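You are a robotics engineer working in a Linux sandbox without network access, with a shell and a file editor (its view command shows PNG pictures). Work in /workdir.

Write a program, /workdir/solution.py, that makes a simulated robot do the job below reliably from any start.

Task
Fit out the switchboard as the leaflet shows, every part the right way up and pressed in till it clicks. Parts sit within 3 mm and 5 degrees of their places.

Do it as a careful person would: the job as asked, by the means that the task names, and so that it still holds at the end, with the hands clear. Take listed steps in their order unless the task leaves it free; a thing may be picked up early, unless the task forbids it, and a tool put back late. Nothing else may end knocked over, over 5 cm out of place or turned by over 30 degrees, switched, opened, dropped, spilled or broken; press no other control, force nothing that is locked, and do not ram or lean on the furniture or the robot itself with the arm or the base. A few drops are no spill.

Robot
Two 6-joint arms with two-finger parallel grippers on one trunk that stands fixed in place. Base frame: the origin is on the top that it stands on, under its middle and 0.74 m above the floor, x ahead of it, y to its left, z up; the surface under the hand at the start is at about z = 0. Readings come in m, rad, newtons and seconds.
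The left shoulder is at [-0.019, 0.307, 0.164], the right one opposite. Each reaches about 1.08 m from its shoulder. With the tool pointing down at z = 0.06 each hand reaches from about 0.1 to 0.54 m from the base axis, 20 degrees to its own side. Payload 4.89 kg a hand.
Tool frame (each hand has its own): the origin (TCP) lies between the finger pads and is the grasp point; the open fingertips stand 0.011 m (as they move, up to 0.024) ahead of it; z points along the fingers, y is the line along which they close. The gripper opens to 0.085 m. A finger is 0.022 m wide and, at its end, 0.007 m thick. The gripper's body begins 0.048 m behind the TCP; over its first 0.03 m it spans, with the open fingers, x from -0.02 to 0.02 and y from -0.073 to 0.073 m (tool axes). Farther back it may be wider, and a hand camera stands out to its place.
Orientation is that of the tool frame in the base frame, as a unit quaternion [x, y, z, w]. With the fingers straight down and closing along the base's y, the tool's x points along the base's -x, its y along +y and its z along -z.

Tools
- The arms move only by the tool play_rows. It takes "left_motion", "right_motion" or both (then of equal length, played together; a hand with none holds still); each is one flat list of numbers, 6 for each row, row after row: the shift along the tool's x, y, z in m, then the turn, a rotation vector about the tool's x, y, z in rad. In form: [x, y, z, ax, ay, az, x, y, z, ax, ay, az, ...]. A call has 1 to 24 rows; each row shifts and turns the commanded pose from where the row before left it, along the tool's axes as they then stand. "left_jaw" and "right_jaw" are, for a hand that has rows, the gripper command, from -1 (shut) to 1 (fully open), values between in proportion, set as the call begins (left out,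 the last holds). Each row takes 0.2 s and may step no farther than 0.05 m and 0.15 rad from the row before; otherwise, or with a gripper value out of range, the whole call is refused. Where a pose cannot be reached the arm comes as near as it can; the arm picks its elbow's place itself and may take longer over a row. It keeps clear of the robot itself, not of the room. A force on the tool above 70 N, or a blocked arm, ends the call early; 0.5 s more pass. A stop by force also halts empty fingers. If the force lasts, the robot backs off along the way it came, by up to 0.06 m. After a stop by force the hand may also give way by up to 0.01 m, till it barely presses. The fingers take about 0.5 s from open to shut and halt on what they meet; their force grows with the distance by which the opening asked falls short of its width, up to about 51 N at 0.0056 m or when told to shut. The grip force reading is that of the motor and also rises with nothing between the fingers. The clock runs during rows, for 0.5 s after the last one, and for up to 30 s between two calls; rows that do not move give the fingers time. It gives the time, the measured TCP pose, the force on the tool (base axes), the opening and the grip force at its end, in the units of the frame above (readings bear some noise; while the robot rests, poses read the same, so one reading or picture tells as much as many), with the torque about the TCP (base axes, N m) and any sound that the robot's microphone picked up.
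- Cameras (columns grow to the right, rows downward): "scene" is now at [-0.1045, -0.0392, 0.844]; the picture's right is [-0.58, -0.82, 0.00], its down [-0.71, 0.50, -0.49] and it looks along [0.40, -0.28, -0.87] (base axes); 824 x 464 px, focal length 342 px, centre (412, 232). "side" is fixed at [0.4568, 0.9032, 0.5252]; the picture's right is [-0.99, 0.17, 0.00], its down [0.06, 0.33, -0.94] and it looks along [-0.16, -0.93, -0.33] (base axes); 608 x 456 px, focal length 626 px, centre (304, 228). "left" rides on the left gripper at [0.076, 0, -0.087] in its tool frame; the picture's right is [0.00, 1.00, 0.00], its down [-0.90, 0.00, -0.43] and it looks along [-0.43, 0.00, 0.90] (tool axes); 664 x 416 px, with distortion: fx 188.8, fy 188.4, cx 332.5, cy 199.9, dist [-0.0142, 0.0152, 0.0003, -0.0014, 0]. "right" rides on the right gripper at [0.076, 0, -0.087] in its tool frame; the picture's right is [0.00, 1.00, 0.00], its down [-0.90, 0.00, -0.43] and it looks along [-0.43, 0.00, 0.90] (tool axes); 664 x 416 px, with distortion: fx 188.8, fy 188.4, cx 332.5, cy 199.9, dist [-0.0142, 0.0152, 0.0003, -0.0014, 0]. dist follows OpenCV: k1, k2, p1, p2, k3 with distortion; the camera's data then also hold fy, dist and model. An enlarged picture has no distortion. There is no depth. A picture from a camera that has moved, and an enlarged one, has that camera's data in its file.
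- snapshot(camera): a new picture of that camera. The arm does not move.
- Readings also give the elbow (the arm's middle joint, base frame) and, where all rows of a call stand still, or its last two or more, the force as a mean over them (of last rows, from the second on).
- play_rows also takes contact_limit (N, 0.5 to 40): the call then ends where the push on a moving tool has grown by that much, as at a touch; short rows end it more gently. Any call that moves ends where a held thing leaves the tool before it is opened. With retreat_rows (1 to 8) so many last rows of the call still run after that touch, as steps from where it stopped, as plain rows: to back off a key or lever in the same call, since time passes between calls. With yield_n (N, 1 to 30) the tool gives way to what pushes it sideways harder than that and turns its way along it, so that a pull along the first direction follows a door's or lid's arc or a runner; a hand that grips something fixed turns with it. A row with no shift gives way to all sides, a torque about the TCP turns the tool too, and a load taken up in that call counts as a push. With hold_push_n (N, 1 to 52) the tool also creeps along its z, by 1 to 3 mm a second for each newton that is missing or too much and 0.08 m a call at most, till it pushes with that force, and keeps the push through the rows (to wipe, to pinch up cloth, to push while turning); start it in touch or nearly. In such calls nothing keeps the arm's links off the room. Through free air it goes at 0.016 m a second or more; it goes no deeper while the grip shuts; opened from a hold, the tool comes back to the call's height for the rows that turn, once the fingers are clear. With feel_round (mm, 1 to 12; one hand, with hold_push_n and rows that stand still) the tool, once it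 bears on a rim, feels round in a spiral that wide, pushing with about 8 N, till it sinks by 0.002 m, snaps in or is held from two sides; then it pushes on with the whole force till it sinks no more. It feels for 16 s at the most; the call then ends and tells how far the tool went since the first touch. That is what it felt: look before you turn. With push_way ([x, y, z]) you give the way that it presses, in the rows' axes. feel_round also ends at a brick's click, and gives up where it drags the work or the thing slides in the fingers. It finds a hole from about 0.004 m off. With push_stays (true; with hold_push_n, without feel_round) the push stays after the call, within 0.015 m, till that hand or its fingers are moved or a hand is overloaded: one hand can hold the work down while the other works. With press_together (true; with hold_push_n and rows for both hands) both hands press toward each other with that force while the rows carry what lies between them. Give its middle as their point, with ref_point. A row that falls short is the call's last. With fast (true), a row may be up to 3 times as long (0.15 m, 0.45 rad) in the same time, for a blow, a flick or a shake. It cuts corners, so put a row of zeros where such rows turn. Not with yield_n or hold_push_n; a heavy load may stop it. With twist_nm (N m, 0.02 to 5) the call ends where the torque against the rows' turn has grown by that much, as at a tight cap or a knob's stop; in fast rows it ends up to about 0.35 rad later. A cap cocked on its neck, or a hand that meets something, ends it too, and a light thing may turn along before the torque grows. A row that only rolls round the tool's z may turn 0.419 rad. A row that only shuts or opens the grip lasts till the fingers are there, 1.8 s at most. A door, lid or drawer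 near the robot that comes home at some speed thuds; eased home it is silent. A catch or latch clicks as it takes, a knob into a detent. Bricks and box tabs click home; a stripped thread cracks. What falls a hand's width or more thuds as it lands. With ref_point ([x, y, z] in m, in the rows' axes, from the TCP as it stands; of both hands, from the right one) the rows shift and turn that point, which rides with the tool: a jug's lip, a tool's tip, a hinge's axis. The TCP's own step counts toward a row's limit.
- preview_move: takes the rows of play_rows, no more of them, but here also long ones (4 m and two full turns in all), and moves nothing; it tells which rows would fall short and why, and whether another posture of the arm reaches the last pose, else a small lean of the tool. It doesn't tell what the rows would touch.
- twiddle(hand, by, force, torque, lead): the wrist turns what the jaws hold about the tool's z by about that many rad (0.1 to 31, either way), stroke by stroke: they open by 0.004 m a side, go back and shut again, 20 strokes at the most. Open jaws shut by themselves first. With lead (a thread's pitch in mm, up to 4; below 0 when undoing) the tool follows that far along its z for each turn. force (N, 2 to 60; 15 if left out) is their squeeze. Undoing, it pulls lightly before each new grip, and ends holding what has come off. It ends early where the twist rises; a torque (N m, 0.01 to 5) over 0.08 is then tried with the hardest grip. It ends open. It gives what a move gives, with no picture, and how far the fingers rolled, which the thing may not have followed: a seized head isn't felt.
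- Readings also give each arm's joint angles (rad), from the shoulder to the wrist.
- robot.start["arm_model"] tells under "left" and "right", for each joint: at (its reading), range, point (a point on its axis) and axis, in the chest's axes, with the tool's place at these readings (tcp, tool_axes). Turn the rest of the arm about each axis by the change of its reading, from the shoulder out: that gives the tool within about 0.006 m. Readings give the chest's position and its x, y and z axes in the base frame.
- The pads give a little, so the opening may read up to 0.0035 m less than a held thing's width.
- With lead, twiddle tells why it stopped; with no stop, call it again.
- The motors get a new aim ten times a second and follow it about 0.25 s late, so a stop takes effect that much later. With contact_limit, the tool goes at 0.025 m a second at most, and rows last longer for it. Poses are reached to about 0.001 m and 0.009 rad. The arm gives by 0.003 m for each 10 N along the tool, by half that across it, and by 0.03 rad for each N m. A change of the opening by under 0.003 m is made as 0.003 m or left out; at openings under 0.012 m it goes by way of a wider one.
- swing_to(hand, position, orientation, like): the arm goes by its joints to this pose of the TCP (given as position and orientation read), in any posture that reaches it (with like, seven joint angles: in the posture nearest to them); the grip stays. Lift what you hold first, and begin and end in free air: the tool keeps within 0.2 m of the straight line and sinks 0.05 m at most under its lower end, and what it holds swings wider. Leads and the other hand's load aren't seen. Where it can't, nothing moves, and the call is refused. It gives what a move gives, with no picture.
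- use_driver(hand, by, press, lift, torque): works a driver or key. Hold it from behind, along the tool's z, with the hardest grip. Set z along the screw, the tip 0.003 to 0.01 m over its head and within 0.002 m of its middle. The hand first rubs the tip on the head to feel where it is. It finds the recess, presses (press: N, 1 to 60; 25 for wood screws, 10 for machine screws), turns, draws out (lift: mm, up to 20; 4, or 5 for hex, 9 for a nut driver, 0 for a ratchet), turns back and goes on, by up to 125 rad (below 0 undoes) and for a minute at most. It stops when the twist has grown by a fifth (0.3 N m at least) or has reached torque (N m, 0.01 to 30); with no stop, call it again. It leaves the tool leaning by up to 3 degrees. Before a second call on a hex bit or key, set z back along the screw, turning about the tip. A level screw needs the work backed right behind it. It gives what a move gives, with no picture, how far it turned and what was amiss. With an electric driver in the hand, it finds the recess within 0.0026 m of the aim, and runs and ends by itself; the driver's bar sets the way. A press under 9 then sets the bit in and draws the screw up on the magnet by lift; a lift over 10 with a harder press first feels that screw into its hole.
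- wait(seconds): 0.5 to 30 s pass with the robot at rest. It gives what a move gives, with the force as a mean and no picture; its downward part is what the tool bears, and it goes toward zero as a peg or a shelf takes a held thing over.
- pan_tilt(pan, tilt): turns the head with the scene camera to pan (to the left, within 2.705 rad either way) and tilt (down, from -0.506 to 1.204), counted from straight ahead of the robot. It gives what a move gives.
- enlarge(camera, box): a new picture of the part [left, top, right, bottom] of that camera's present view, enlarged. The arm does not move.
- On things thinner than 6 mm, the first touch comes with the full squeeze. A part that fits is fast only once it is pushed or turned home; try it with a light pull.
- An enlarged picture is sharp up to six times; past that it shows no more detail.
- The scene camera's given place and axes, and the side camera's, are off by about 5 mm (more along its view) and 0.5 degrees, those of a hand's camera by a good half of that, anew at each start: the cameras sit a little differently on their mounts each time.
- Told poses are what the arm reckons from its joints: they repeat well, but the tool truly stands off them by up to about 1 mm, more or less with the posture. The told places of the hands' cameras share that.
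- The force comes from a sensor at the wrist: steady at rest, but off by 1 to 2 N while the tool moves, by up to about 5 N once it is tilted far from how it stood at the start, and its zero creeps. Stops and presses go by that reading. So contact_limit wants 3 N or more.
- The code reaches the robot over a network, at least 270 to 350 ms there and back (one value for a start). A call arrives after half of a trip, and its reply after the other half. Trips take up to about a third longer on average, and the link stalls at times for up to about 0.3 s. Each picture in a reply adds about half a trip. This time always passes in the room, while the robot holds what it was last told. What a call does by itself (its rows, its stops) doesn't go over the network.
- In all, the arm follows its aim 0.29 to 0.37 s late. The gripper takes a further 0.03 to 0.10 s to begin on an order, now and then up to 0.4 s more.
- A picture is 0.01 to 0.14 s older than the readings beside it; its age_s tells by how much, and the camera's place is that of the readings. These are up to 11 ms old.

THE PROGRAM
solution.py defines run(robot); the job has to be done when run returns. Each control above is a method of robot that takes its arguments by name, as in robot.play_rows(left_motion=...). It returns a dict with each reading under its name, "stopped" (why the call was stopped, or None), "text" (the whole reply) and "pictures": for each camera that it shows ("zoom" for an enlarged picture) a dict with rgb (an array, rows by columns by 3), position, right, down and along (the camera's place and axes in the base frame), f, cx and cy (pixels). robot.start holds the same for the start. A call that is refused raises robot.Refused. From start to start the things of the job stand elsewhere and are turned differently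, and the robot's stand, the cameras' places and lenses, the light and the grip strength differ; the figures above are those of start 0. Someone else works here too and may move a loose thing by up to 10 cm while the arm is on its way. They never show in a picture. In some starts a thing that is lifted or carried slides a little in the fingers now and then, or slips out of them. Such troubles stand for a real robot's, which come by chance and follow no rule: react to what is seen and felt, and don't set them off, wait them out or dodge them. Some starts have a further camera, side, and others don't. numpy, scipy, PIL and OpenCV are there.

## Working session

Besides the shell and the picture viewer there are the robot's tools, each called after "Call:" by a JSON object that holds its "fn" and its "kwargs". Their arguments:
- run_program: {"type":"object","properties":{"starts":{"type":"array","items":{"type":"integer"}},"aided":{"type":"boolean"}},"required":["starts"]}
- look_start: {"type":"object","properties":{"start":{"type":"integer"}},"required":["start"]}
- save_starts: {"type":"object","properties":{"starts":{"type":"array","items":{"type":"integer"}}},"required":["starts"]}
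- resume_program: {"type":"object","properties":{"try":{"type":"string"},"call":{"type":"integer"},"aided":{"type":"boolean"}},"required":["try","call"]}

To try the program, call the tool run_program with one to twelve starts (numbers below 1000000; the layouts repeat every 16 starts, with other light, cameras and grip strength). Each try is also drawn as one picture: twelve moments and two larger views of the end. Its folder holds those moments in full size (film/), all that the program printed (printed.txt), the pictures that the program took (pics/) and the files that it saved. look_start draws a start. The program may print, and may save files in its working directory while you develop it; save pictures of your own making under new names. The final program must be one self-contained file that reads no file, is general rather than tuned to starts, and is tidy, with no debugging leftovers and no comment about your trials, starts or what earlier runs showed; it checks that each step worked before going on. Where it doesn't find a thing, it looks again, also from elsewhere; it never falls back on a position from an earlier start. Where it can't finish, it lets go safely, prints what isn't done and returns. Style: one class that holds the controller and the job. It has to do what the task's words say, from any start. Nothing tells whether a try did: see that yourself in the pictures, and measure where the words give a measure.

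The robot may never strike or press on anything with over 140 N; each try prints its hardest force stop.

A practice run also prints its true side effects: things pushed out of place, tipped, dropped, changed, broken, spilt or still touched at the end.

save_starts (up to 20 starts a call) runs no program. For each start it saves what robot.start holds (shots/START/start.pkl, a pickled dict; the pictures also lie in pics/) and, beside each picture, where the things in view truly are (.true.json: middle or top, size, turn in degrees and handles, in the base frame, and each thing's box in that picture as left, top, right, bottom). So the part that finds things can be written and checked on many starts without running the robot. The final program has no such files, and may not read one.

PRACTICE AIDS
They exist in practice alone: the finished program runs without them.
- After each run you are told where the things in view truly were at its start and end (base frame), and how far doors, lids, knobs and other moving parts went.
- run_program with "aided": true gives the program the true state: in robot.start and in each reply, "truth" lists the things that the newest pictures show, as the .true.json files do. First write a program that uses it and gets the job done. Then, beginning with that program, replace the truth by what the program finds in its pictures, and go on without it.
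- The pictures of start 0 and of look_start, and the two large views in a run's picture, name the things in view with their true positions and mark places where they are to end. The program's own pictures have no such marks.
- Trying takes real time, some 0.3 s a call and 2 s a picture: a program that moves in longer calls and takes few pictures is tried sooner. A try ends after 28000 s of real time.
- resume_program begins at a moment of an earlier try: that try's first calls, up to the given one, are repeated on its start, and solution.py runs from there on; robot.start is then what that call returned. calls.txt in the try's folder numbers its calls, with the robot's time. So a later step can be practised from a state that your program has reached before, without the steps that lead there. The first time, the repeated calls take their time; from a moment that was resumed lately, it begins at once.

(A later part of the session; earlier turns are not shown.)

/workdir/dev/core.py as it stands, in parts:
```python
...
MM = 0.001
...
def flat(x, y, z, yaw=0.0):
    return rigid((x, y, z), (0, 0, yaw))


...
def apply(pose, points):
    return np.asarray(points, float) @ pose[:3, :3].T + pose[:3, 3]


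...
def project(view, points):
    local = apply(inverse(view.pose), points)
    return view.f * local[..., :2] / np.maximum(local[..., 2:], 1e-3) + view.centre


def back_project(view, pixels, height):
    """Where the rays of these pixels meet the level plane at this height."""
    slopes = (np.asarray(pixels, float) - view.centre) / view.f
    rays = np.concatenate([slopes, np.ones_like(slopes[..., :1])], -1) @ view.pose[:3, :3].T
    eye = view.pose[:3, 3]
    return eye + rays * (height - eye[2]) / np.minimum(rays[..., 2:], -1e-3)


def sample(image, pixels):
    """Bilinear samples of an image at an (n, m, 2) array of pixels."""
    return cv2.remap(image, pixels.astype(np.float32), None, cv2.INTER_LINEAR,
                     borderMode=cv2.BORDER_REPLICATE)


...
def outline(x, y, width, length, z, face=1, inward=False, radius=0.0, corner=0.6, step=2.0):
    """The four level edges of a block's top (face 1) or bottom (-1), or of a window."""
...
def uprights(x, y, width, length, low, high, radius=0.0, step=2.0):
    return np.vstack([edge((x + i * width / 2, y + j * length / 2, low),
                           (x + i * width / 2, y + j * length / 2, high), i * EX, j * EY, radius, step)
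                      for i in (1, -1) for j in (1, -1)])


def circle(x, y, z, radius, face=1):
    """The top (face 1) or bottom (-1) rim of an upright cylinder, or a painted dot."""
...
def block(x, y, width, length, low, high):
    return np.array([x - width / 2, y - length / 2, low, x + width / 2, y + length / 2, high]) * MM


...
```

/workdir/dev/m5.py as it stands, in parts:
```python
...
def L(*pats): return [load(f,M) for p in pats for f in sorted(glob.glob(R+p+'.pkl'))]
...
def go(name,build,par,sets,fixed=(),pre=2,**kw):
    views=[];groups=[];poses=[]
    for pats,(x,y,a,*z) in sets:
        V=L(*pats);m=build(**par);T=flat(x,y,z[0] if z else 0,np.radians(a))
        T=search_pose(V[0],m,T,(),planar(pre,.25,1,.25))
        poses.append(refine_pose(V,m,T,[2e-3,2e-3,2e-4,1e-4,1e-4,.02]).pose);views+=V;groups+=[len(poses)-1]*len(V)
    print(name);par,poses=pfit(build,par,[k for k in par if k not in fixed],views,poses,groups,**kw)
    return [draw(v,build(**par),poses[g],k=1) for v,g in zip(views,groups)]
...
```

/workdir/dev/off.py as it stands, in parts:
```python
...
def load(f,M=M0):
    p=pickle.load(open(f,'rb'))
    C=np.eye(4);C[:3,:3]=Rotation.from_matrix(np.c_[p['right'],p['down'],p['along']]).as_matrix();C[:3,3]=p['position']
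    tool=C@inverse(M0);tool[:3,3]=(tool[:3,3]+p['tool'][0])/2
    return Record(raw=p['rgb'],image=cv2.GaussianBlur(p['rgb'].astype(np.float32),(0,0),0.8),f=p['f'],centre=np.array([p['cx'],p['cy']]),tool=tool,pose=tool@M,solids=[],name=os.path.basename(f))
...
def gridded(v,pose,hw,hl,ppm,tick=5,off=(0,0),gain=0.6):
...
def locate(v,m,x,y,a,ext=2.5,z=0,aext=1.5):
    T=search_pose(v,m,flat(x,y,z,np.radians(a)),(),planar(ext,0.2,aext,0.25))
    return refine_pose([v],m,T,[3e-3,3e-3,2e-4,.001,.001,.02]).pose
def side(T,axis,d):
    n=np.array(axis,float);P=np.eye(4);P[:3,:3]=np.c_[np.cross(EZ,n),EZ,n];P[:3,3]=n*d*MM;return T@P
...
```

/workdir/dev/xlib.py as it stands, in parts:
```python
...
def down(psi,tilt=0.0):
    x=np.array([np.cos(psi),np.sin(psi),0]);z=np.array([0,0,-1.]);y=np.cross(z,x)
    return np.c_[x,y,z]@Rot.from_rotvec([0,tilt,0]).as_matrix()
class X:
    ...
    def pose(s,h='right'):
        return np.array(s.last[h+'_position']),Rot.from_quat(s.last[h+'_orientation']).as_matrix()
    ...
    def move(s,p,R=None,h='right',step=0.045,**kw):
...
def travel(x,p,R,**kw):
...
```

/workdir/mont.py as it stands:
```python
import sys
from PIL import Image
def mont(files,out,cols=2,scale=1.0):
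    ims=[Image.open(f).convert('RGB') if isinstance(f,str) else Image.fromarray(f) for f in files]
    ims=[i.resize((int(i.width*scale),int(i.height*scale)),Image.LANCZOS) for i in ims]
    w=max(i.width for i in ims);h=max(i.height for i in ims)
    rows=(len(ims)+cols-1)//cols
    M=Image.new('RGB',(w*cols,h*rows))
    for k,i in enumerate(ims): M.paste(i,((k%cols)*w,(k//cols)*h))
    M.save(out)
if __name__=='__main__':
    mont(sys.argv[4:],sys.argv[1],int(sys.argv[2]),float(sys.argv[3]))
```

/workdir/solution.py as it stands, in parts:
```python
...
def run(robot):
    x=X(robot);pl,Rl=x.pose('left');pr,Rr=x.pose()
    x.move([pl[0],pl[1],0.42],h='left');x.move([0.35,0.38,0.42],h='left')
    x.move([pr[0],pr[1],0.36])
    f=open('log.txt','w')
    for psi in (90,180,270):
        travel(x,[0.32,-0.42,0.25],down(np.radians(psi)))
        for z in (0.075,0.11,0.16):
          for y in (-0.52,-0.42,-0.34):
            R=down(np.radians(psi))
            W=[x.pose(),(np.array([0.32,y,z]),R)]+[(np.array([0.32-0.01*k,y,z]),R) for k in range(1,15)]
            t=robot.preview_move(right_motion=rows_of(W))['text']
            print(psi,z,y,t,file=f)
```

```bash
cd /workdir
cat > dev/kin.py <<'E'
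def joints_for(p,R,flip):
    z=R[:,2];w=p-0.242*z-np.array([0.06,-0.42,0.163])
    j1=np.arctan2(w[1],w[0])-np.arcsin(min(1,0.134/np.hypot(w[0],w[1])))
    out=np.array([np.cos(j1),np.sin(j1),0]);lat=np.array([-np.sin(j1),np.cos(j1),0])
    link=np.cross(z,lat);link/=np.linalg.norm(link)
    if flip: link=-link
    e=w-0.1*link;rho,h=e@out,e[2];d=np.hypot(rho,h)
    j3=np.pi-np.arccos(np.clip((0.425**2+0.392**2-d*d)/(2*0.425*0.392),-1,1))
    j2=np.arctan2(rho,h)-np.arccos(np.clip((0.425**2+d*d-0.392**2)/(2*0.425*d),-1,1))
    j4=j2+j3+np.arctan2(link[2],link@out);j4=(j4+1.3)%(2*np.pi)-1.3
    j5=np.arccos(z@lat)*(-1 if flip else 1)
    j6=np.arctan2(R[:,0]@np.cross(z,link),-R[:,0]@link)
    return np.array([j1,j2,0,j3,j4,j5,j6])
E
cat > dev/probe1.py <<'E'
def rows_of(W):
    out=[]
    for (pa,Ra),(pb,Rb) in zip(W,W[1:]): out+=list(Ra.T@(pb-pa))+list(Rot.from_matrix(Ra.T@Rb).as_rotvec())
    return [float(v) for v in out]
def run(robot):
    x=X(robot);pl,Rl=x.pose('left');pr,Rr=x.pose()
    x.move([pl[0],pl[1],0.42],h='left');x.move([0.35,0.38,0.42],h='left')
    x.move([pr[0],pr[1],0.36])
    f=open('log.txt','w')
    def q(): print('q',x.last['right_joint angles'],joints_for(*x.pose(),False),joints_for(*x.pose(),True),file=f)
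    travel(x,[0.34,-0.42,0.25],Rot.from_rotvec([0.2,0.3,0]).as_matrix()@down(np.radians(60)));q()
    travel(x,[0.34,-0.42,0.25],down(np.radians(90)));q()
    p=np.array([0.33,-0.42,0.17]);R=down(np.radians(90))
    try:
        r=robot.swing_to(hand='right',position=[float(v) for v in p],orientation=[float(v) for v in Rot.from_matrix(R).as_quat()],like=[float(v) for v in joints_for(p,R,True)])
        x.last.update(r);print(r['text'],file=f);q()
    except robot.Refused as e:
        print('refused',e,file=f);return
    for psi in (90,180,0,270):
        R=down(np.radians(psi))
        for z in (0.04,0.075,0.13):
          for y in (-0.56,-0.5,-0.42,-0.34):
            W=[x.pose(),(np.array([0.30,y,z]),R)]+[(np.array([0.30-0.01*k,y,z]),R) for k in range(1,23)]
            t=robot.preview_move(right_motion=rows_of(W))['text']
            print(psi,z,y,t[t.find('('):][:110],file=f)
E
cat dev/xlib.py dev/kin.py dev/probe1.py > solution.py
```

```text
(no output)
```

Call:
{"fn": "run_program", "kwargs": {"starts": [2]}}

```text
start 2: the program ran to its end; ended at 30 s after 54 calls; force stops 0; side effects: none; picture: runs/008_start2/film.png
truly, at the start (base frame, m): grid frame middle [0.359, -0.117, 0.007], turned -82.0 degrees; pilot lamp module middle [0.089, -0.541, 0.016], turned -80.0 degrees; rocker switch module middle [0.2, -0.177, 0.017], turned -95.0 degrees; rocker switch module middle [0.15, -0.672, 0.017], turned -97.0 degrees; rocker switch module middle [0.225, -0.137, 0.017], turned -87.0 degrees; bell push module middle [0.142, -0.089, 0.017], turned -127.0 degrees; fan regulator module middle [0.165, 0.07, 0.02], turned -115.0 degrees; dimmer module middle [0.296, 0.058, 0.02], turned -104.0 degrees; power switch module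 middle [0.162, -0.745, 0.017], turned -63.0 degrees; socket module middle [0.172, -0.898, 0.015], turned -66.0 degrees; rocker switch module middle [0.212, -0.608, 0.017], turned -53.0 degrees; rocker switch module middle [0.208, -0.055, 0.017], turned -58.0 degrees; charging port module middle [0.137, -0.23, 0.015], turned -66.0 degrees; power switch module middle [0.214, -0.686, 0.017], turned -85.0 degrees; socket module middle [0.295, -0.876, 0.015], turned -105.0 degrees; cover plate middle [0.37, -0.667, 0.006], turned -82.0 degrees
truly, at the end (base frame, m): grid frame middle [0.359, -0.117, 0.007], turned -82.0 degrees; pilot lamp module middle [0.089, -0.541, 0.016], turned -80.0 degrees; rocker switch module middle [0.2, -0.177, 0.017], turned -95.0 degrees; rocker switch module middle [0.15, -0.672, 0.017], turned -97.0 degrees; rocker switch module middle [0.225, -0.137, 0.017], turned -87.0 degrees; bell push module middle [0.142, -0.089, 0.017], turned -127.0 degrees; fan regulator module middle [0.165, 0.07, 0.02], turned -115.0 degrees; dimmer module middle [0.296, 0.058, 0.02], turned -104.0 degrees; power switch module middle [0.162, -0.745, 0.017], turned -63.0 degrees; socket module middle [0.172, -0.898, 0.015], turned -66.0 degrees; rocker switch module middle [0.212, -0.608, 0.017], turned -53.0 degrees; rocker switch module middle [0.208, -0.055, 0.017], turned -58.0 degrees; charging port module middle [0.137, -0.23, 0.015], turned -66.0 degrees; power switch module middle [0.214, -0.686, 0.017], turned -85.0 degrees; socket module middle [0.295, -0.876, 0.015], turned -105.0 degrees; cover plate middle [0.37, -0.667, 0.006], turned -82.0 degrees
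move [ 0.4724 -0.046   0.42  ] err mm [-0.4  0.4  0.4] deg [0. 0. 0.] q [0.628, 0.3, 0.0, 1.031, 1.333, 1.571, 0.628] F [-0.2, 0.1, -0.2] t 1.6
move [0.35 0.38 0.42] err mm [ 0.  -0.7 -0.1] deg [-0.3438 -0.1146 -0.1146] q [-0.34, -0.518, 0.0, 1.754, 1.236, 1.566, -0.342] F [0.2, -0.5, 0.0] t 4.6
move [ 0.35   -0.9002  0.36  ] err mm [ 0.2  0.2 -0.2] deg [-0.1146  0.     -0.0001] q [-1.269, 0.126, 0.0, 1.405, 1.529, 1.569, -1.269] F [0.1, -0.4, 0.3] t 5.8
```

```bash
cd /workdir; cut -c1-230 runs/008_start2/log.txt | sed 's/; no clear.*//' 
```

```text
q [-0.522, -0.374, 0.0, 2.065, 1.332, 1.548, 1.574] [-0.5207 -0.3742  0.      2.063   1.3297  1.5479 -1.5739] [-0.5207  0.1318  0.      1.8101  4.7244 -1.5479  1.5677]
q [-0.501, -0.614, 0.0, 2.232, 1.614, 1.569, 1.066] [-0.5026 -0.6158  0.      2.2308  1.6117  1.5678 -1.0654] [-0.5026 -0.0807  0.      1.8954  4.953  -1.5678  2.0762]
time: 13.2
left_position: [0.3502, 0.3803, 0.4198]
left_orientation: [0.0, 1.0, 0.0, 0.0]
left_ft_force: [0.0, 0.0, 0.0]
left_torque: [-0.01, -0.02, 0.02]
left_opening: 0.0851
left_grasp_force: 0.0
left_joint angles: [-0.339, -0.517, 0.0, 1.754, 1.237, 1.571, -0.34]
left_elbow: [-0.1359, 0.3442, 0.5339]
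right_position: [0.3302, -0.42, 0.1702]
right_orientation: [0.706, 0.708, 0.001, 0.001]
right_ft_force: [0.3, -0.3, 0.4]
right_torque: [0.03, 0.05, 0.0]
right_opening: 0.0851
right_grasp_force: 0.1
right_joint angles: [-0.52, -0.614, 0.0, 2.442, 1.827, 1.571, 1.049]
right_elbow: [-0.1491, -0.2919, 0.511]
chest position: [-0.0001, 0.0001, 0.1638]
chest axes: [[1.0, 0.0, 0.0], [0.0, 1.0, 0.0], [0.0, 0.0, 1.0]]
head pan, tilt: [-0.712, 1.101]
q [-0.52, -0.614, 0.0, 2.442, 1.827, 1.571, 1.049] [-0.5204 -0.6166  0.      2.4395  1.8253  1.5694 -1.0476] [-0.5204 -0.0396  0.      2.0738 -1.1049 -1.5694  2.094 ]
90 0.04 -0.56 (row 6: the arm would meet the robot's body; short by 0.004 m and 0.0 rad
90 0.04 -0.5 (row 3: the arm would meet the robot's body; short by 0.005 m and 0.0 rad
90 0.04 -0.42 (row 2: the arm would meet the robot's body; short by 0.009 m and 0.0 rad
90 0.04 -0.34 (row 3: the arm would meet the robot's body; short by 0.004 m and 0.0 rad
90 0.075 -0.56 (row 8: the arm would meet the robot's body; short by 0.009 m and 0.0 rad
90 0.075 -0.5 (row 6: the arm would meet the robot's body; short by 0.011 m and 0.0 rad
90 0.075 -0.42 (row 6: the arm would meet the robot's body; short by 0.006 m and 0.0 rad
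90 0.075 -0.34 (row 7: the arm would meet the robot's body; short by 0.011 m and 0.0 rad
90 0.13 -0.56 (row 10: the arm would meet the robot's body; short by 0.004 m and 0.0 rad
90 0.13 -0.5 (row 7: the arm would meet the robot's body; short by 0.005 m and 0.0 rad
90 0.13 -0.42 (row 6: the arm would meet the robot's body; short by 0.012 m and 0.0 rad
90 0.13 -0.34 (row 6: the arm would meet the robot's body; short by 0.005 m and 0.0 rad
180 0.04 -0.56 (row 6: the arm would meet the robot's body; short by 0.004 m and 0.0 rad
180 0.04 -0.5 (row 3: the arm would meet the robot's body; short by 0.005 m and 0.0 rad
180 0.04 -0.42 (row 2: the arm would meet the robot's body; short by 0.009 m and 0.0 rad
180 0.04 -0.34 (row 3: the arm would meet the robot's body; short by 0.004 m and 0.0 rad
180 0.075 -0.56 (row 10: the arm would meet the robot's body; short by 0.006 m and 0.0 rad
180 0.075 -0.5 (row 7: the arm would meet the robot's body; short by 0.01 m and 0.0 rad
180 0.075 -0.42 (row 6: the arm would meet the robot's body; short by 0.006 m and 0.0 rad
180 0.075 -0.34 (row 5: the arm would meet the robot's body; short by 0.011 m and 0.0 rad
180 0.13 -0.56 (row 10: the arm would meet the robot's body; short by 0.01 m and 0.0 rad
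180 0.13 -0.5 (row 7: the arm would meet the robot's body; short by 0.012 m and 0.0 rad
180 0.13 -0.42 (row 6: the arm would meet the robot's body; short by 0.012 m and 0.0 rad
180 0.13 -0.34 (row 7: the arm would meet the robot's body; short by 0.009 m and 0.0 rad
0 0.04 -0.56 (row 6: the arm would meet the robot's body; short by 0.004 m and 0.0 rad
0 0.04 -0.5 (row 3: the arm would meet the robot's body; short by 0.005 m and 0.0 rad
0 0.04 -0.42 (row 2: the arm would meet the robot's body; short by 0.009 m and 0.0 rad
0 0.04 -0.34 (row 3: the arm would meet the robot's body; short by 0.004 m and 0.0 rad
0 0.075 -0.56 (row 10: the arm would meet the robot's body; short by 0.005 m and 0.0 rad
0 0.075 -0.5 (row 7: the arm would meet the robot's body; short by 0.01 m and 0.0 rad
0 0.075 -0.42 (row 6: the arm would meet the robot's body; short by 0.006 m and 0.0 rad
0 0.075 -0.34 (row 8: the arm would meet the robot's body; short by 0.011 m and 0.0 rad
0 0.13 -0.56 (row 10: the arm would meet the robot's body; short by 0.01 m and 0.0 rad
0 0.13 -0.5 (row 7: the arm would meet the robot's body; short by 0.012 m and 0.0 rad
0 0.13 -0.42 (row 6: the arm would meet the robot's body; short by 0.012 m and 0.0 rad
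0 0.13 -0.34 (row 9: the arm would meet the robot's body; short by 0.006 m and 0.0 rad
270 0.04 -0.56 (row 6: the arm would meet the robot's body; short by 0.004 m and 0.0 rad
270 0.04 -0.5 (row 3: the arm would meet the robot's body; short by 0.005 m and 0.0 rad
270 0.04 -0.42 (row 2: the arm would meet the robot's body; short by 0.009 m and 0.0 rad
270 0.04 -0.34 (row 3: the arm would meet the robot's body; short by 0.004 m and 0.0 rad
270 0.075 -0.56 (row 11: joint 6 at its end (1 is at the shoulder); short by 0.005 m and 0.0 rad
270 0.075 -0.5 (row 8: the arm would meet the robot's body; short by 0.011 m and 0.0 rad
270 0.075 -0.42 (row 6: the arm would meet the robot's body; short by 0.006 m and 0.0 rad
270 0.075 -0.34 (row 7: the arm would meet the robot's body; short by 0.011 m and 0.0 rad
270 0.13 -0.56 (row 11: joint 6 at its end (1 is at the shoulder); short by 0.005 m and 0.0 rad
270 0.13 -0.5 (row 8: the arm would meet the robot's body; short by 0.011 m and 0.0 rad
270 0.13 -0.42 (row 6: the arm would meet the robot's body; short by 0.012 m and 0.0 rad
270 0.13 -0.34 (row 6: the arm would meet the robot's body; short by 0.005 m and 0.0 rad
```

```bash
cd /workdir; sed -i 's/j6=np.arctan2(R\[:,0\]@np.cross(z,link)/j6=-np.arctan2(R[:,0]@np.cross(z,link)/' dev/kin.py
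python3 - <<'E'
s=open('/workdir/dev/probe1.py').read()
a=s.index("    travel(x,[0.34,-0.42,0.25],Rot");b=s.index("    for psi in (90,180,0,270)")
s=s[:a]+'''    for p0,p,lean in (([0.36,-0.42,0.30],[0.36,-0.42,0.25],-0.5),([0.34,-0.42,0.25],[0.34,-0.42,0.20],-0.3),([0.30,-0.42,0.25],[0.28,-0.42,0.14],0)):
        R=Rot.from_rotvec([0,lean,0]).as_matrix()@down(np.radians(180));p=np.array(p)
        travel(x,p0,down(np.radians(180)));q()
        try:
            r=robot.swing_to(hand='right',position=[float(v) for v in p],orientation=[float(v) for v in Rot.from_matrix(R).as_quat()],like=[float(v) for v in joints_for(p,R,True)])
            x.last.update(r);print(r['stopped'],r['time'],r['text'][-100:],file=f);q()
            if r['right_joint angles'][5]<0:break
        except robot.Refused as e:
            print('refused',e,file=f)
    else: return
    x.move([0.30,-0.42,0.14],down(np.radians(180)));q()
'''+s[b:].replace("print(psi,z,y,t[t.find('('):][:110],file=f)","print(psi,z,y,t[t.find('('):][:60],file=f)").replace('(90,180,0,270)','(90,180,270)').replace('(0.04,0.075,0.13)','(0.04,0.075,0.12)')
open('/workdir/dev/probe1.py','w').write(s)
E
cat dev/xlib.py dev/kin.py dev/probe1.py | sed "s/^        print('move'.*/        pass/" > solution.py
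```

```text
(no output)
```

Call:
{"fn": "run_program", "kwargs": {"starts": [2]}}

```text
start 2: the program ran to its end; ended at 29 s after 42 calls; force stops 0; side effects: none; picture: runs/009_start2/film.png
truly, at the start (base frame, m): grid frame middle [0.359, -0.117, 0.007], turned -82.0 degrees; pilot lamp module middle [0.089, -0.541, 0.016], turned -80.0 degrees; rocker switch module middle [0.2, -0.177, 0.017], turned -95.0 degrees; rocker switch module middle [0.15, -0.672, 0.017], turned -97.0 degrees; rocker switch module middle [0.225, -0.137, 0.017], turned -87.0 degrees; bell push module middle [0.142, -0.089, 0.017], turned -127.0 degrees; fan regulator module middle [0.165, 0.07, 0.02], turned -115.0 degrees; dimmer module middle [0.296, 0.058, 0.02], turned -104.0 degrees; power switch module middle [0.162, -0.745, 0.017], turned -63.0 degrees; socket module middle [0.172, -0.898, 0.015], turned -66.0 degrees; rocker switch module middle [0.212, -0.608, 0.017], turned -53.0 degrees; rocker switch module middle [0.208, -0.055, 0.017], turned -58.0 degrees; charging port module middle [0.137, -0.23, 0.015], turned -66.0 degrees; power switch module middle [0.214, -0.686, 0.017], turned -85.0 degrees; socket module middle [0.295, -0.876, 0.015], turned -105.0 degrees; cover plate middle [0.37, -0.667, 0.006], turned -82.0 degrees
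truly, at the end (base frame, m): grid frame middle [0.359, -0.117, 0.007], turned -82.0 degrees; pilot lamp module middle [0.089, -0.541, 0.016], turned -80.0 degrees; rocker switch module middle [0.2, -0.177, 0.017], turned -95.0 degrees; rocker switch module middle [0.15, -0.672, 0.017], turned -97.0 degrees; rocker switch module middle [0.225, -0.137, 0.017], turned -87.0 degrees; bell push module middle [0.142, -0.089, 0.017], turned -127.0 degrees; fan regulator module middle [0.165, 0.07, 0.02], turned -115.0 degrees; dimmer module middle [0.296, 0.058, 0.02], turned -104.0 degrees; power switch module middle [0.162, -0.745, 0.017], turned -63.0 degrees; socket module middle [0.172, -0.898, 0.015], turned -66.0 degrees; rocker switch module middle [0.212, -0.608, 0.017], turned -53.0 degrees; rocker switch module middle [0.208, -0.055, 0.017], turned -58.0 degrees; charging port module middle [0.137, -0.23, 0.015], turned -66.0 degrees; power switch module middle [0.214, -0.686, 0.017], turned -85.0 degrees; socket module middle [0.295, -0.876, 0.015], turned -105.0 degrees; cover plate middle [0.37, -0.667, 0.006], turned -82.0 degrees
```

```bash
cd /workdir; cut -c1-330 runs/009_start2/log.txt | sed 's/; short.*//' 
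```

```text
q [-0.463, -0.555, 0.0, 2.082, 1.527, 1.571, -0.461] [-0.4625 -0.5555  0.      2.079   1.5253  1.5699 -0.4605] [-0.4625 -0.0519  0.      1.7363  4.8278 -1.5699  2.6811]
None 14.0 638]
chest axes: [[1.0, 0.0, 0.0], [0.0, 1.0, 0.0], [0.0, 0.0, 1.0]]
head pan, tilt: [-0.712, 1.101]
q [-0.822, -0.41, 0.0, 2.126, -1.068, -1.21, 2.389] [-0.8185 -1.0052  0.      2.4837  1.8386  1.2115 -0.7503] [-0.8185 -0.4099  0.      2.1226 -1.0688 -1.2115  2.3913]
q [-0.592, -0.084, 0.0, 2.206, -1.018, -1.574, 2.552] [-0.591  -0.7205  0.      2.5506  1.8323  1.5741 -0.591 ] [-0.591  -0.0851  0.      2.2037 -1.0208 -1.5741  2.5506]
90 0.04 -0.56 (row 1: joint 6 at its end (1 is at the shoulder)
90 0.04 -0.5 (row 1: joint 6 at its end (1 is at the shoulder)
90 0.04 -0.42 (row 1: joint 6 at its end (1 is at the shoulder)
90 0.04 -0.34 (row 1: joint 6 at its end (1 is at the shoulder)
90 0.075 -0.56 (row 1: joint 6 at its end (1 is at the shoulder)
90 0.075 -0.5 (row 1: joint 6 at its end (1 is at the shoulder)
90 0.075 -0.42 (row 1: joint 6 at its end (1 is at the shoulder)
90 0.075 -0.34 (row 1: joint 6 at its end (1 is at the shoulder)
90 0.12 -0.56 (row 1: joint 6 at its end (1 is at the shoulder)
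90 0.12 -0.5 (row 1: joint 6 at its end (1 is at the shoulder)
90 0.12 -0.42 (row 1: joint 6 at its end (1 is at the shoulder)
90 0.12 -0.34 (row 1: joint 6 at its end (1 is at the shoulder)
180 0.04 -0.56 (row 12: the arm would meet the robot's body
180 0.04 -0.5 (row 8: the arm would meet the robot's body
180 0.04 -0.42 (row 7: the arm would meet the robot's body
180 0.04 -0.34 (row 5: the arm would meet the robot's body
180 0.075 -0.56 (row 11: the arm would meet the robot's body
180 0.075 -0.5 (row 7: the arm would meet the robot's body
180 0.075 -0.42 (row 7: the arm would meet the robot's body
180 0.075 -0.34 (row 5: the arm would meet the robot's body
180 0.12 -0.56 (row 10: the arm would meet the robot's body
180 0.12 -0.5 (row 7: the arm would meet the robot's body
180 0.12 -0.42 (row 7: the arm would meet the robot's body
180 0.12 -0.34 (row 6: the arm would meet the robot's body
270 0.04 -0.56 (row 13: the arm would meet the robot's body
270 0.04 -0.5 (row 8: the arm would meet the robot's body
270 0.04 -0.42 (row 7: the arm would meet the robot's body
270 0.04 -0.34 (row 8: the arm would meet the robot's body
270 0.075 -0.56 (row 13: the arm would meet the robot's body
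270 0.075 -0.5 (row 8: the arm would meet the robot's body
270 0.075 -0.42 (row 7: the arm would meet the robot's body
270 0.075 -0.34 (row 7: the arm would meet the robot's body
270 0.12 -0.56 (row 14: the arm would meet the robot's body
270 0.12 -0.5 (row 9: the arm would meet the robot's body
270 0.12 -0.42 (row 7: the arm would meet the robot's body
270 0.12 -0.34 (row 7: the arm would meet the robot's body
```

```bash
cd /workdir
grep -E "^(270|180) 0.075" runs/009_start2/log.txt | cut -c1-100
cat > dev/m9.py <<'E'
from m6 import *
def box(w,l,z,wall,r,bw,bl,bz,sx,sy,sr,sz):
    return mk(outline(0,0,w,l,z,radius=r,corner=7,step=4),outline(0,0,w-2*wall,l-2*wall,z,inward=True,corner=5,step=4),outline(0,0,bw,bl,bz,corner=1,step=4),
      *[circle(i*sx,j*sy,sz,sr) for i in(1,-1) for j in(1,-1)],inner=[block(s*(w-wall)/2,0,wall,l,0,z) for s in(1,-1)]+[block(0,s*(l-wall)/2,w,wall,0,z) for s in(1,-1)])
a=go('box',box,dict(w=244,l=144,z=54,wall=4,r=.5,bw=280,bl=180,bz=8,sx=131,sy=81,sr=4,sz=8.5),[(['box_*','boxc_?0','boxc_01','boxc_11','boxc_21'],(0.2724,-0.3997,-90))],pre=2)
mont(a[:6],'tmp/a.png',3,0.9)
E
PYTHONPATH=dev python3 dev/m9.py
```

```text
180 0.075 -0.56 (row 11: the arm would meet the robot's body; short by 0.009
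180 0.075 -0.5 (row 7: the arm would meet the robot's body; short by 0.005 
180 0.075 -0.42 (row 7: the arm would meet the robot's body; short by 0.012 
180 0.075 -0.34 (row 5: the arm would meet the robot's body; short by 0.006 
270 0.075 -0.56 (row 13: the arm would meet the robot's body; short by 0.012
270 0.075 -0.5 (row 8: the arm would meet the robot's body; short by 0.006 
270 0.075 -0.42 (row 7: the arm would meet the robot's body; short by 0.008 
270 0.075 -0.34 (row 7: the arm would meet the robot's body; short by 0.009 Traceback (most recent call last):
  File "/workdir/dev/m9.py", line 1, in <module>
    from m6 import *
  File "/workdir/dev/m6.py", line 1, in <module>
    from m5 import *
  File "/workdir/dev/m5.py", line 1, in <module>
    from off import *
  File "/workdir/dev/off.py", line 3, in <module>
    from core import *
  File "/workdir/dev/core.py", line 3, in <module>
    import cv2
ModuleNotFoundError: No module named 'cv2'
```

View /workdir/tmp/a.png

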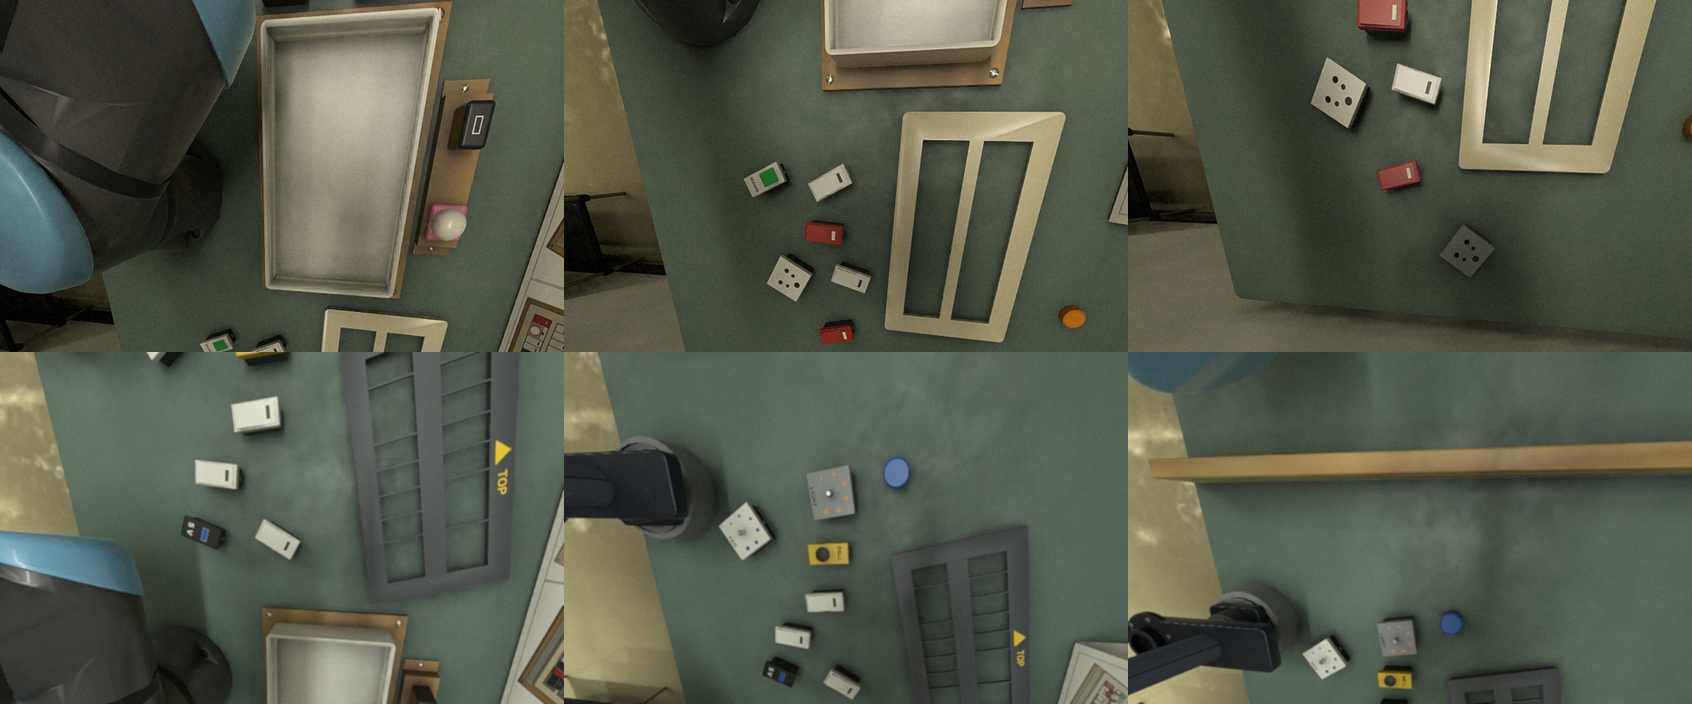

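```bash
cd /workdir; python3 dev/m9.py
```

```text
box
w=243.86(0.29)  l=144.14(0.18)  z=54.34(0.35)  wall=3.90(0.08)  r=0.90(0.29)  bw=279.36(0.30)  bl=175.24(0.20)  bz=8.11(0.39)  sx=130.83(0.20)  sy=80.25(0.17)  sr=3.03(0.10)  sz=8.84(0.49) | inl 0.76 shift sd [0.25 0.16 0.15] [(array([ 272.37, -399.6 ,    0.29]), np.float64(-90.06))]
```

View /workdir/tmp/a.png

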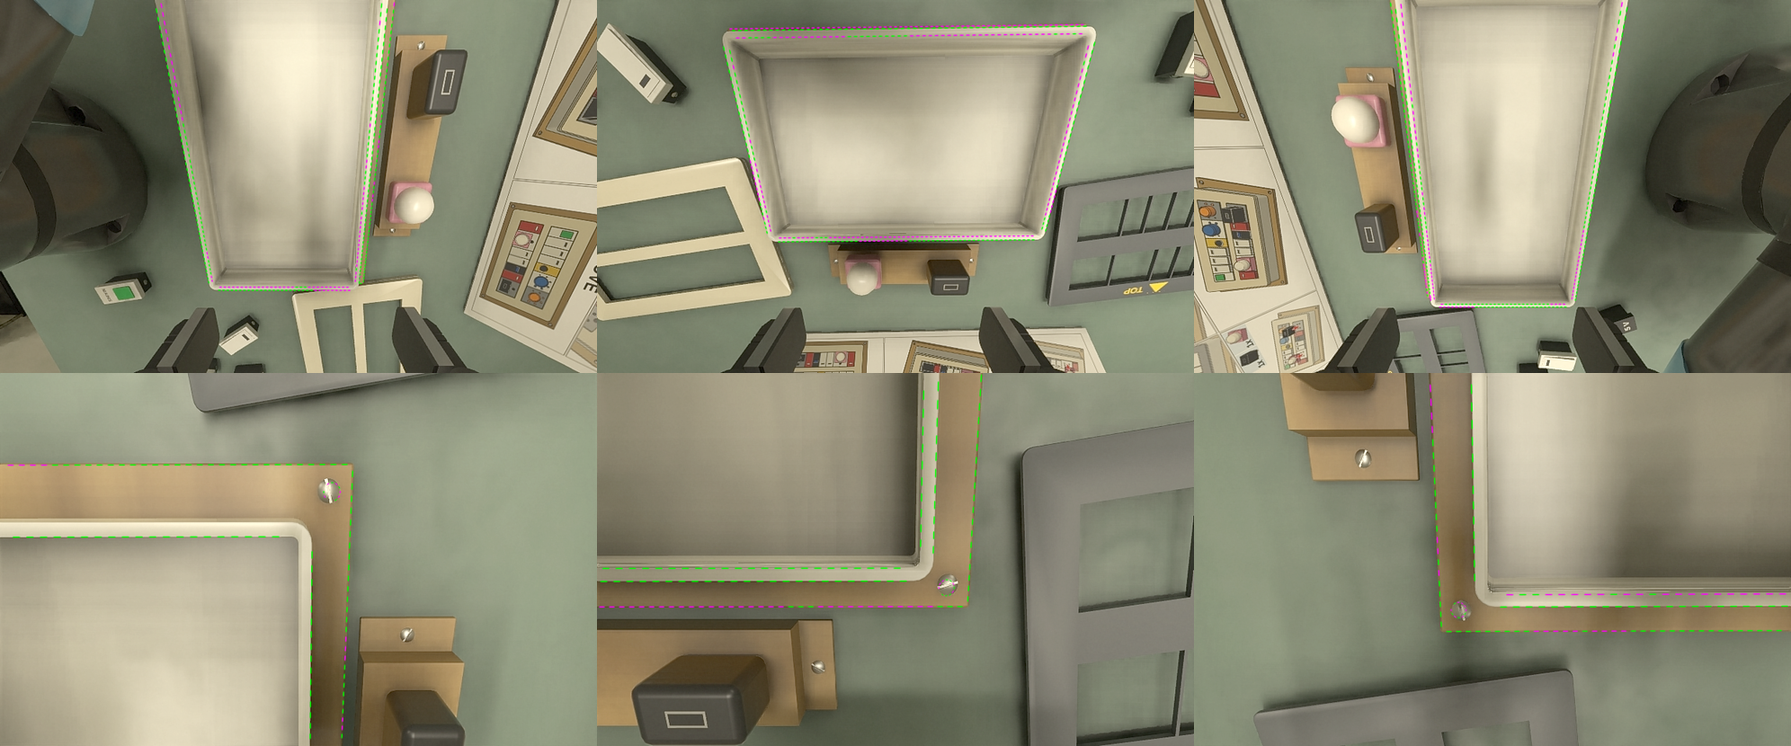

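```bash
cd /workdir; cat > dev/c1.py <<'E'
from off import *
def sload(f):
    v=load(f);return v
def features(v):
    lg=np.log(cv2.GaussianBlur(v.raw.astype(np.float32),(0,0),1.0)+6)
    f=np.dstack([lg.mean(-1),lg[...,0]-lg[...,1],lg[...,2]-lg[...,1]])
    green=-f[...,1]-0.5*f[...,2]
    H,W=green.shape
    P=back_project(v,np.dstack(np.meshgrid(np.arange(W),np.arange(H))),0)
    ok=(P[...,0]>0.05)&(P[...,0]<0.46)
    s=cv2.GaussianBlur(f,(0,0),2)[ok][::7]
    h,ex,ey=np.histogram2d(s[:,1],s[:,2],bins=60,range=[[-.6,.6],[-.6,.6]]);h=cv2.GaussianBlur(h,(0,0),1)
    i,j=np.unravel_index(h.argmax(),h.shape);c=np.array([ex[i]+.01,ey[j]+.01])
    m=(np.linalg.norm(f[...,1:]-c,axis=-1)<0.07).astype(np.float32)
    B=lambda a:cv2.GaussianBlur(cv2.resize(a,None,fx=.125,fy=.125,interpolation=cv2.INTER_AREA),(0,0),4)
    base=cv2.resize(B(f*m[...,None])/(B(m)[...,None]+1e-6),(W,H))
    return (f-base).astype(np.float32),c,m
if __name__=='__main__':
  st={}
  for s in (0,1,3,4,5,7,8,9):
    tr=pickle.load(open(f'runs/006_start{s}/truth.pkl','rb'));cs=[]
    for i in range(6):
        v=load(f'runs/006_start{s}/survey{i}.pkl');F,c,m=features(v);cs.append(c)
        sk=0
        for t in tr:
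            n=t['name'];T=flat(*t['centre'][:2],0,np.radians(t['yaw']))
            if n=='socket module': n+=str(sk);sk+=1
            P={'grid frame':[(0,0,14),(50,0,14),(-50,-60,14)],'cover plate':[(0,0,12),(50,64,12),(-50,-64,12)],'pilot lamp module':[(0,7,32)],'bell push module':[(0,7,30)],'charging port module':[(0,15,30)]}.get(n,[(0,-3,32)] if 'switch' in n else [(12,-15,30),(-15,14,30)])
            px=project(v,apply(T,np.array(P)*MM))
            if (px>15).all() and (px<[650,390]).all() and abs(t['centre'][1]-v.pose[1,3]+0.07)<0.15: st.setdefault(n,[]).append(sample(F,px[None])[0].mean(0))
    print(s,np.array(cs).T.round(2).tolist())
  for n,a in st.items():
    a=np.array(a);print(n,len(a),np.percentile(a,[5,50,95],axis=0).T.round(2).tolist())
E
python3 dev/c1.py
```

```text
0 [[0.03, -0.11, -0.11, -0.09, -0.09, -0.09], [-0.17, -0.21, -0.21, -0.19, -0.19, -0.19]]
1 [[0.07, -0.05, -0.05, -0.05, -0.05, -0.05], [-0.15, -0.19, -0.19, -0.19, -0.19, -0.19]]
3 [[0.03, -0.09, -0.09, -0.11, -0.11, -0.11], [-0.17, -0.21, -0.21, -0.21, -0.21, -0.21]]
4 [[-0.01, -0.15, -0.13, -0.15, -0.15, -0.15], [-0.15, -0.19, -0.17, -0.17, -0.17, -0.17]]
5 [[0.03, -0.11, -0.09, -0.11, -0.11, -0.11], [-0.09, -0.15, -0.13, -0.13, -0.13, -0.13]]
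7 [[-0.01, -0.15, -0.13, -0.13, -0.15, -0.13], [-0.11, -0.17, -0.15, -0.13, -0.13, -0.13]]
8 [[-0.13, -0.13, -0.13, -0.13, -0.13, -0.13], [-0.17, -0.17, -0.17, -0.17, -0.17, -0.17]]
9 [[-0.11, -0.13, -0.11, -0.11, -0.11, -0.11], [-0.19, -0.21, -0.19, -0.19, -0.19, -0.19]]
pilot lamp module 10 [[-0.5, -0.18, 0.06], [-1.0, -0.91, -0.58], [-0.7, -0.67, -0.47]]
rocker switch module 64 [[0.2, 0.78, 0.88], [0.01, 0.14, 0.15], [-0.0, 0.04, 0.06]]
socket module0 10 [[0.59, 0.73, 0.84], [0.14, 0.15, 0.16], [0.02, 0.04, 0.04]]
power switch module 23 [[-0.18, -0.01, 0.42], [0.49, 1.0, 1.16], [-0.05, 0.02, 0.08]]
cover plate 8 [[0.62, 0.65, 0.68], [0.15, 0.16, 0.18], [-0.08, -0.07, -0.06]]
socket module1 8 [[0.2, 0.29, 0.36], [0.1, 0.12, 0.13], [0.07, 0.09, 0.11]]
grid frame 10 [[0.04, 0.13, 0.15], [0.08, 0.09, 0.1], [0.08, 0.09, 0.1]]
charging port module 12 [[-0.61, -0.51, -0.36], [0.1, 0.12, 0.14], [0.08, 0.09, 0.12]]
bell push module 13 [[0.21, 0.31, 0.42], [0.26, 0.29, 0.31], [-0.91, -0.8, -0.56]]
fan regulator module 15 [[0.65, 0.81, 0.86], [0.09, 0.14, 0.15], [0.04, 0.05, 0.12]]
dimmer module 13 [[0.3, 0.39, 0.52], [0.1, 0.11, 0.18], [0.01, 0.09, 0.09]]
```

```bash
cd /workdir; cat > dev/m10.py <<'E'
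from m6 import *
from c1 import features
ims=[]
for n,(x,y,a),m in (('fan',(0.165,0.07,-115),44),('dimmer',(0.2955,0.059,-104.4),44),('sockg',(0.295,-0.876,-105),44),('pilot',(0.089,-0.541,-80),21.8),('bell',(0.142,-0.089,-127),21.8),('usb',(0.137,-0.23,-66),21.8),('power',(0.214,-0.686,-85),21.8),('rocker',(0.208,-0.055,-58),21.8)):
    v=L(n+'_00')[0];T=locate(v,mk(outline(0,0,m,45,30,radius=.6)),x,y,a)
    ims.append(gridded(v,T@flat(0,0,.030),25 if m>30 else 14,25,6,gain=.8))
a=np.hstack(ims)
v=L('lamp_00','lamp_01','lamp_11','lamp_20','lamp_21','charger_01')
b=np.hstack([x.raw[60:360,180:480] for x in v])
W=max(a.shape[1],b.shape[1]);pad=lambda i:np.pad(i,((0,0),(0,W-i.shape[1]),(0,0)))
cv2.imwrite('tmp/a.png',np.vstack([pad(a),pad(b)])[...,::-1])
E
python3 dev/m10.py
```

```text
(no output)
```

View /workdir/tmp/a.png

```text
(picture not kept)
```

```bash
cd /workdir
cat > dev/m11.py <<'E'
from m6 import *
from c1 import features
# lamp: triangulate dome and fit base with dome as sphere-like solid
def lamp(w,l,h,r):
    return mk(outline(0,0,w,l,h,radius=r,corner=r),uprights(0,0,w,l,r,h-r,r),outline(0,0,w,l,0,-1,radius=r,corner=r),inner=[block(0,0,w-2,l-2,1,h-1),block(0,0,30,30,h,h+22)])
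for h0 in (16,20,24):
  a=go('lamp',lamp,dict(w=36,l=34,h=h0,r=3.5),[(['lamp_*','charger_01','charger_11','charger_21'],(0.3865,-0.4417,-90,.0215))],pre=1.5,reaches=(1.2,.8,.6,.45,.4))
  if h0==20: mont([i for i in a][:6],'tmp/a.png',3,0.9)
for s in (0,4,7):
  for i,(n,P) in ((0,('pink/white/wood/black/box',None)),):
    v=load(f'runs/006_start{s}/survey0.pkl')
E
python3 dev/m11.py
```

```text
lamp
w=36.49(0.32)  l=34.63(0.17)  h=15.74(0.40)  r=4.70(0.64) | inl 0.63 shift sd [0.19 0.13 0.06] [(array([ 386.39, -441.55,   21.86]), np.float64(-90.07))]
lamp
w=35.69(0.31)  l=33.79(0.16)  h=20.27(0.39)  r=4.15(0.58) | inl 0.62 shift sd [0.17 0.13 0.06] [(array([ 386.58, -441.71,   21.54]), np.float64(-90.03))]
lamp
w=35.72(0.32)  l=33.65(0.16)  h=22.31(0.42)  r=4.30(0.60) | inl 0.58 shift sd [0.15 0.11 0.07] [(array([ 386.57, -441.69,   21.43]), np.float64(-90.0))]
```

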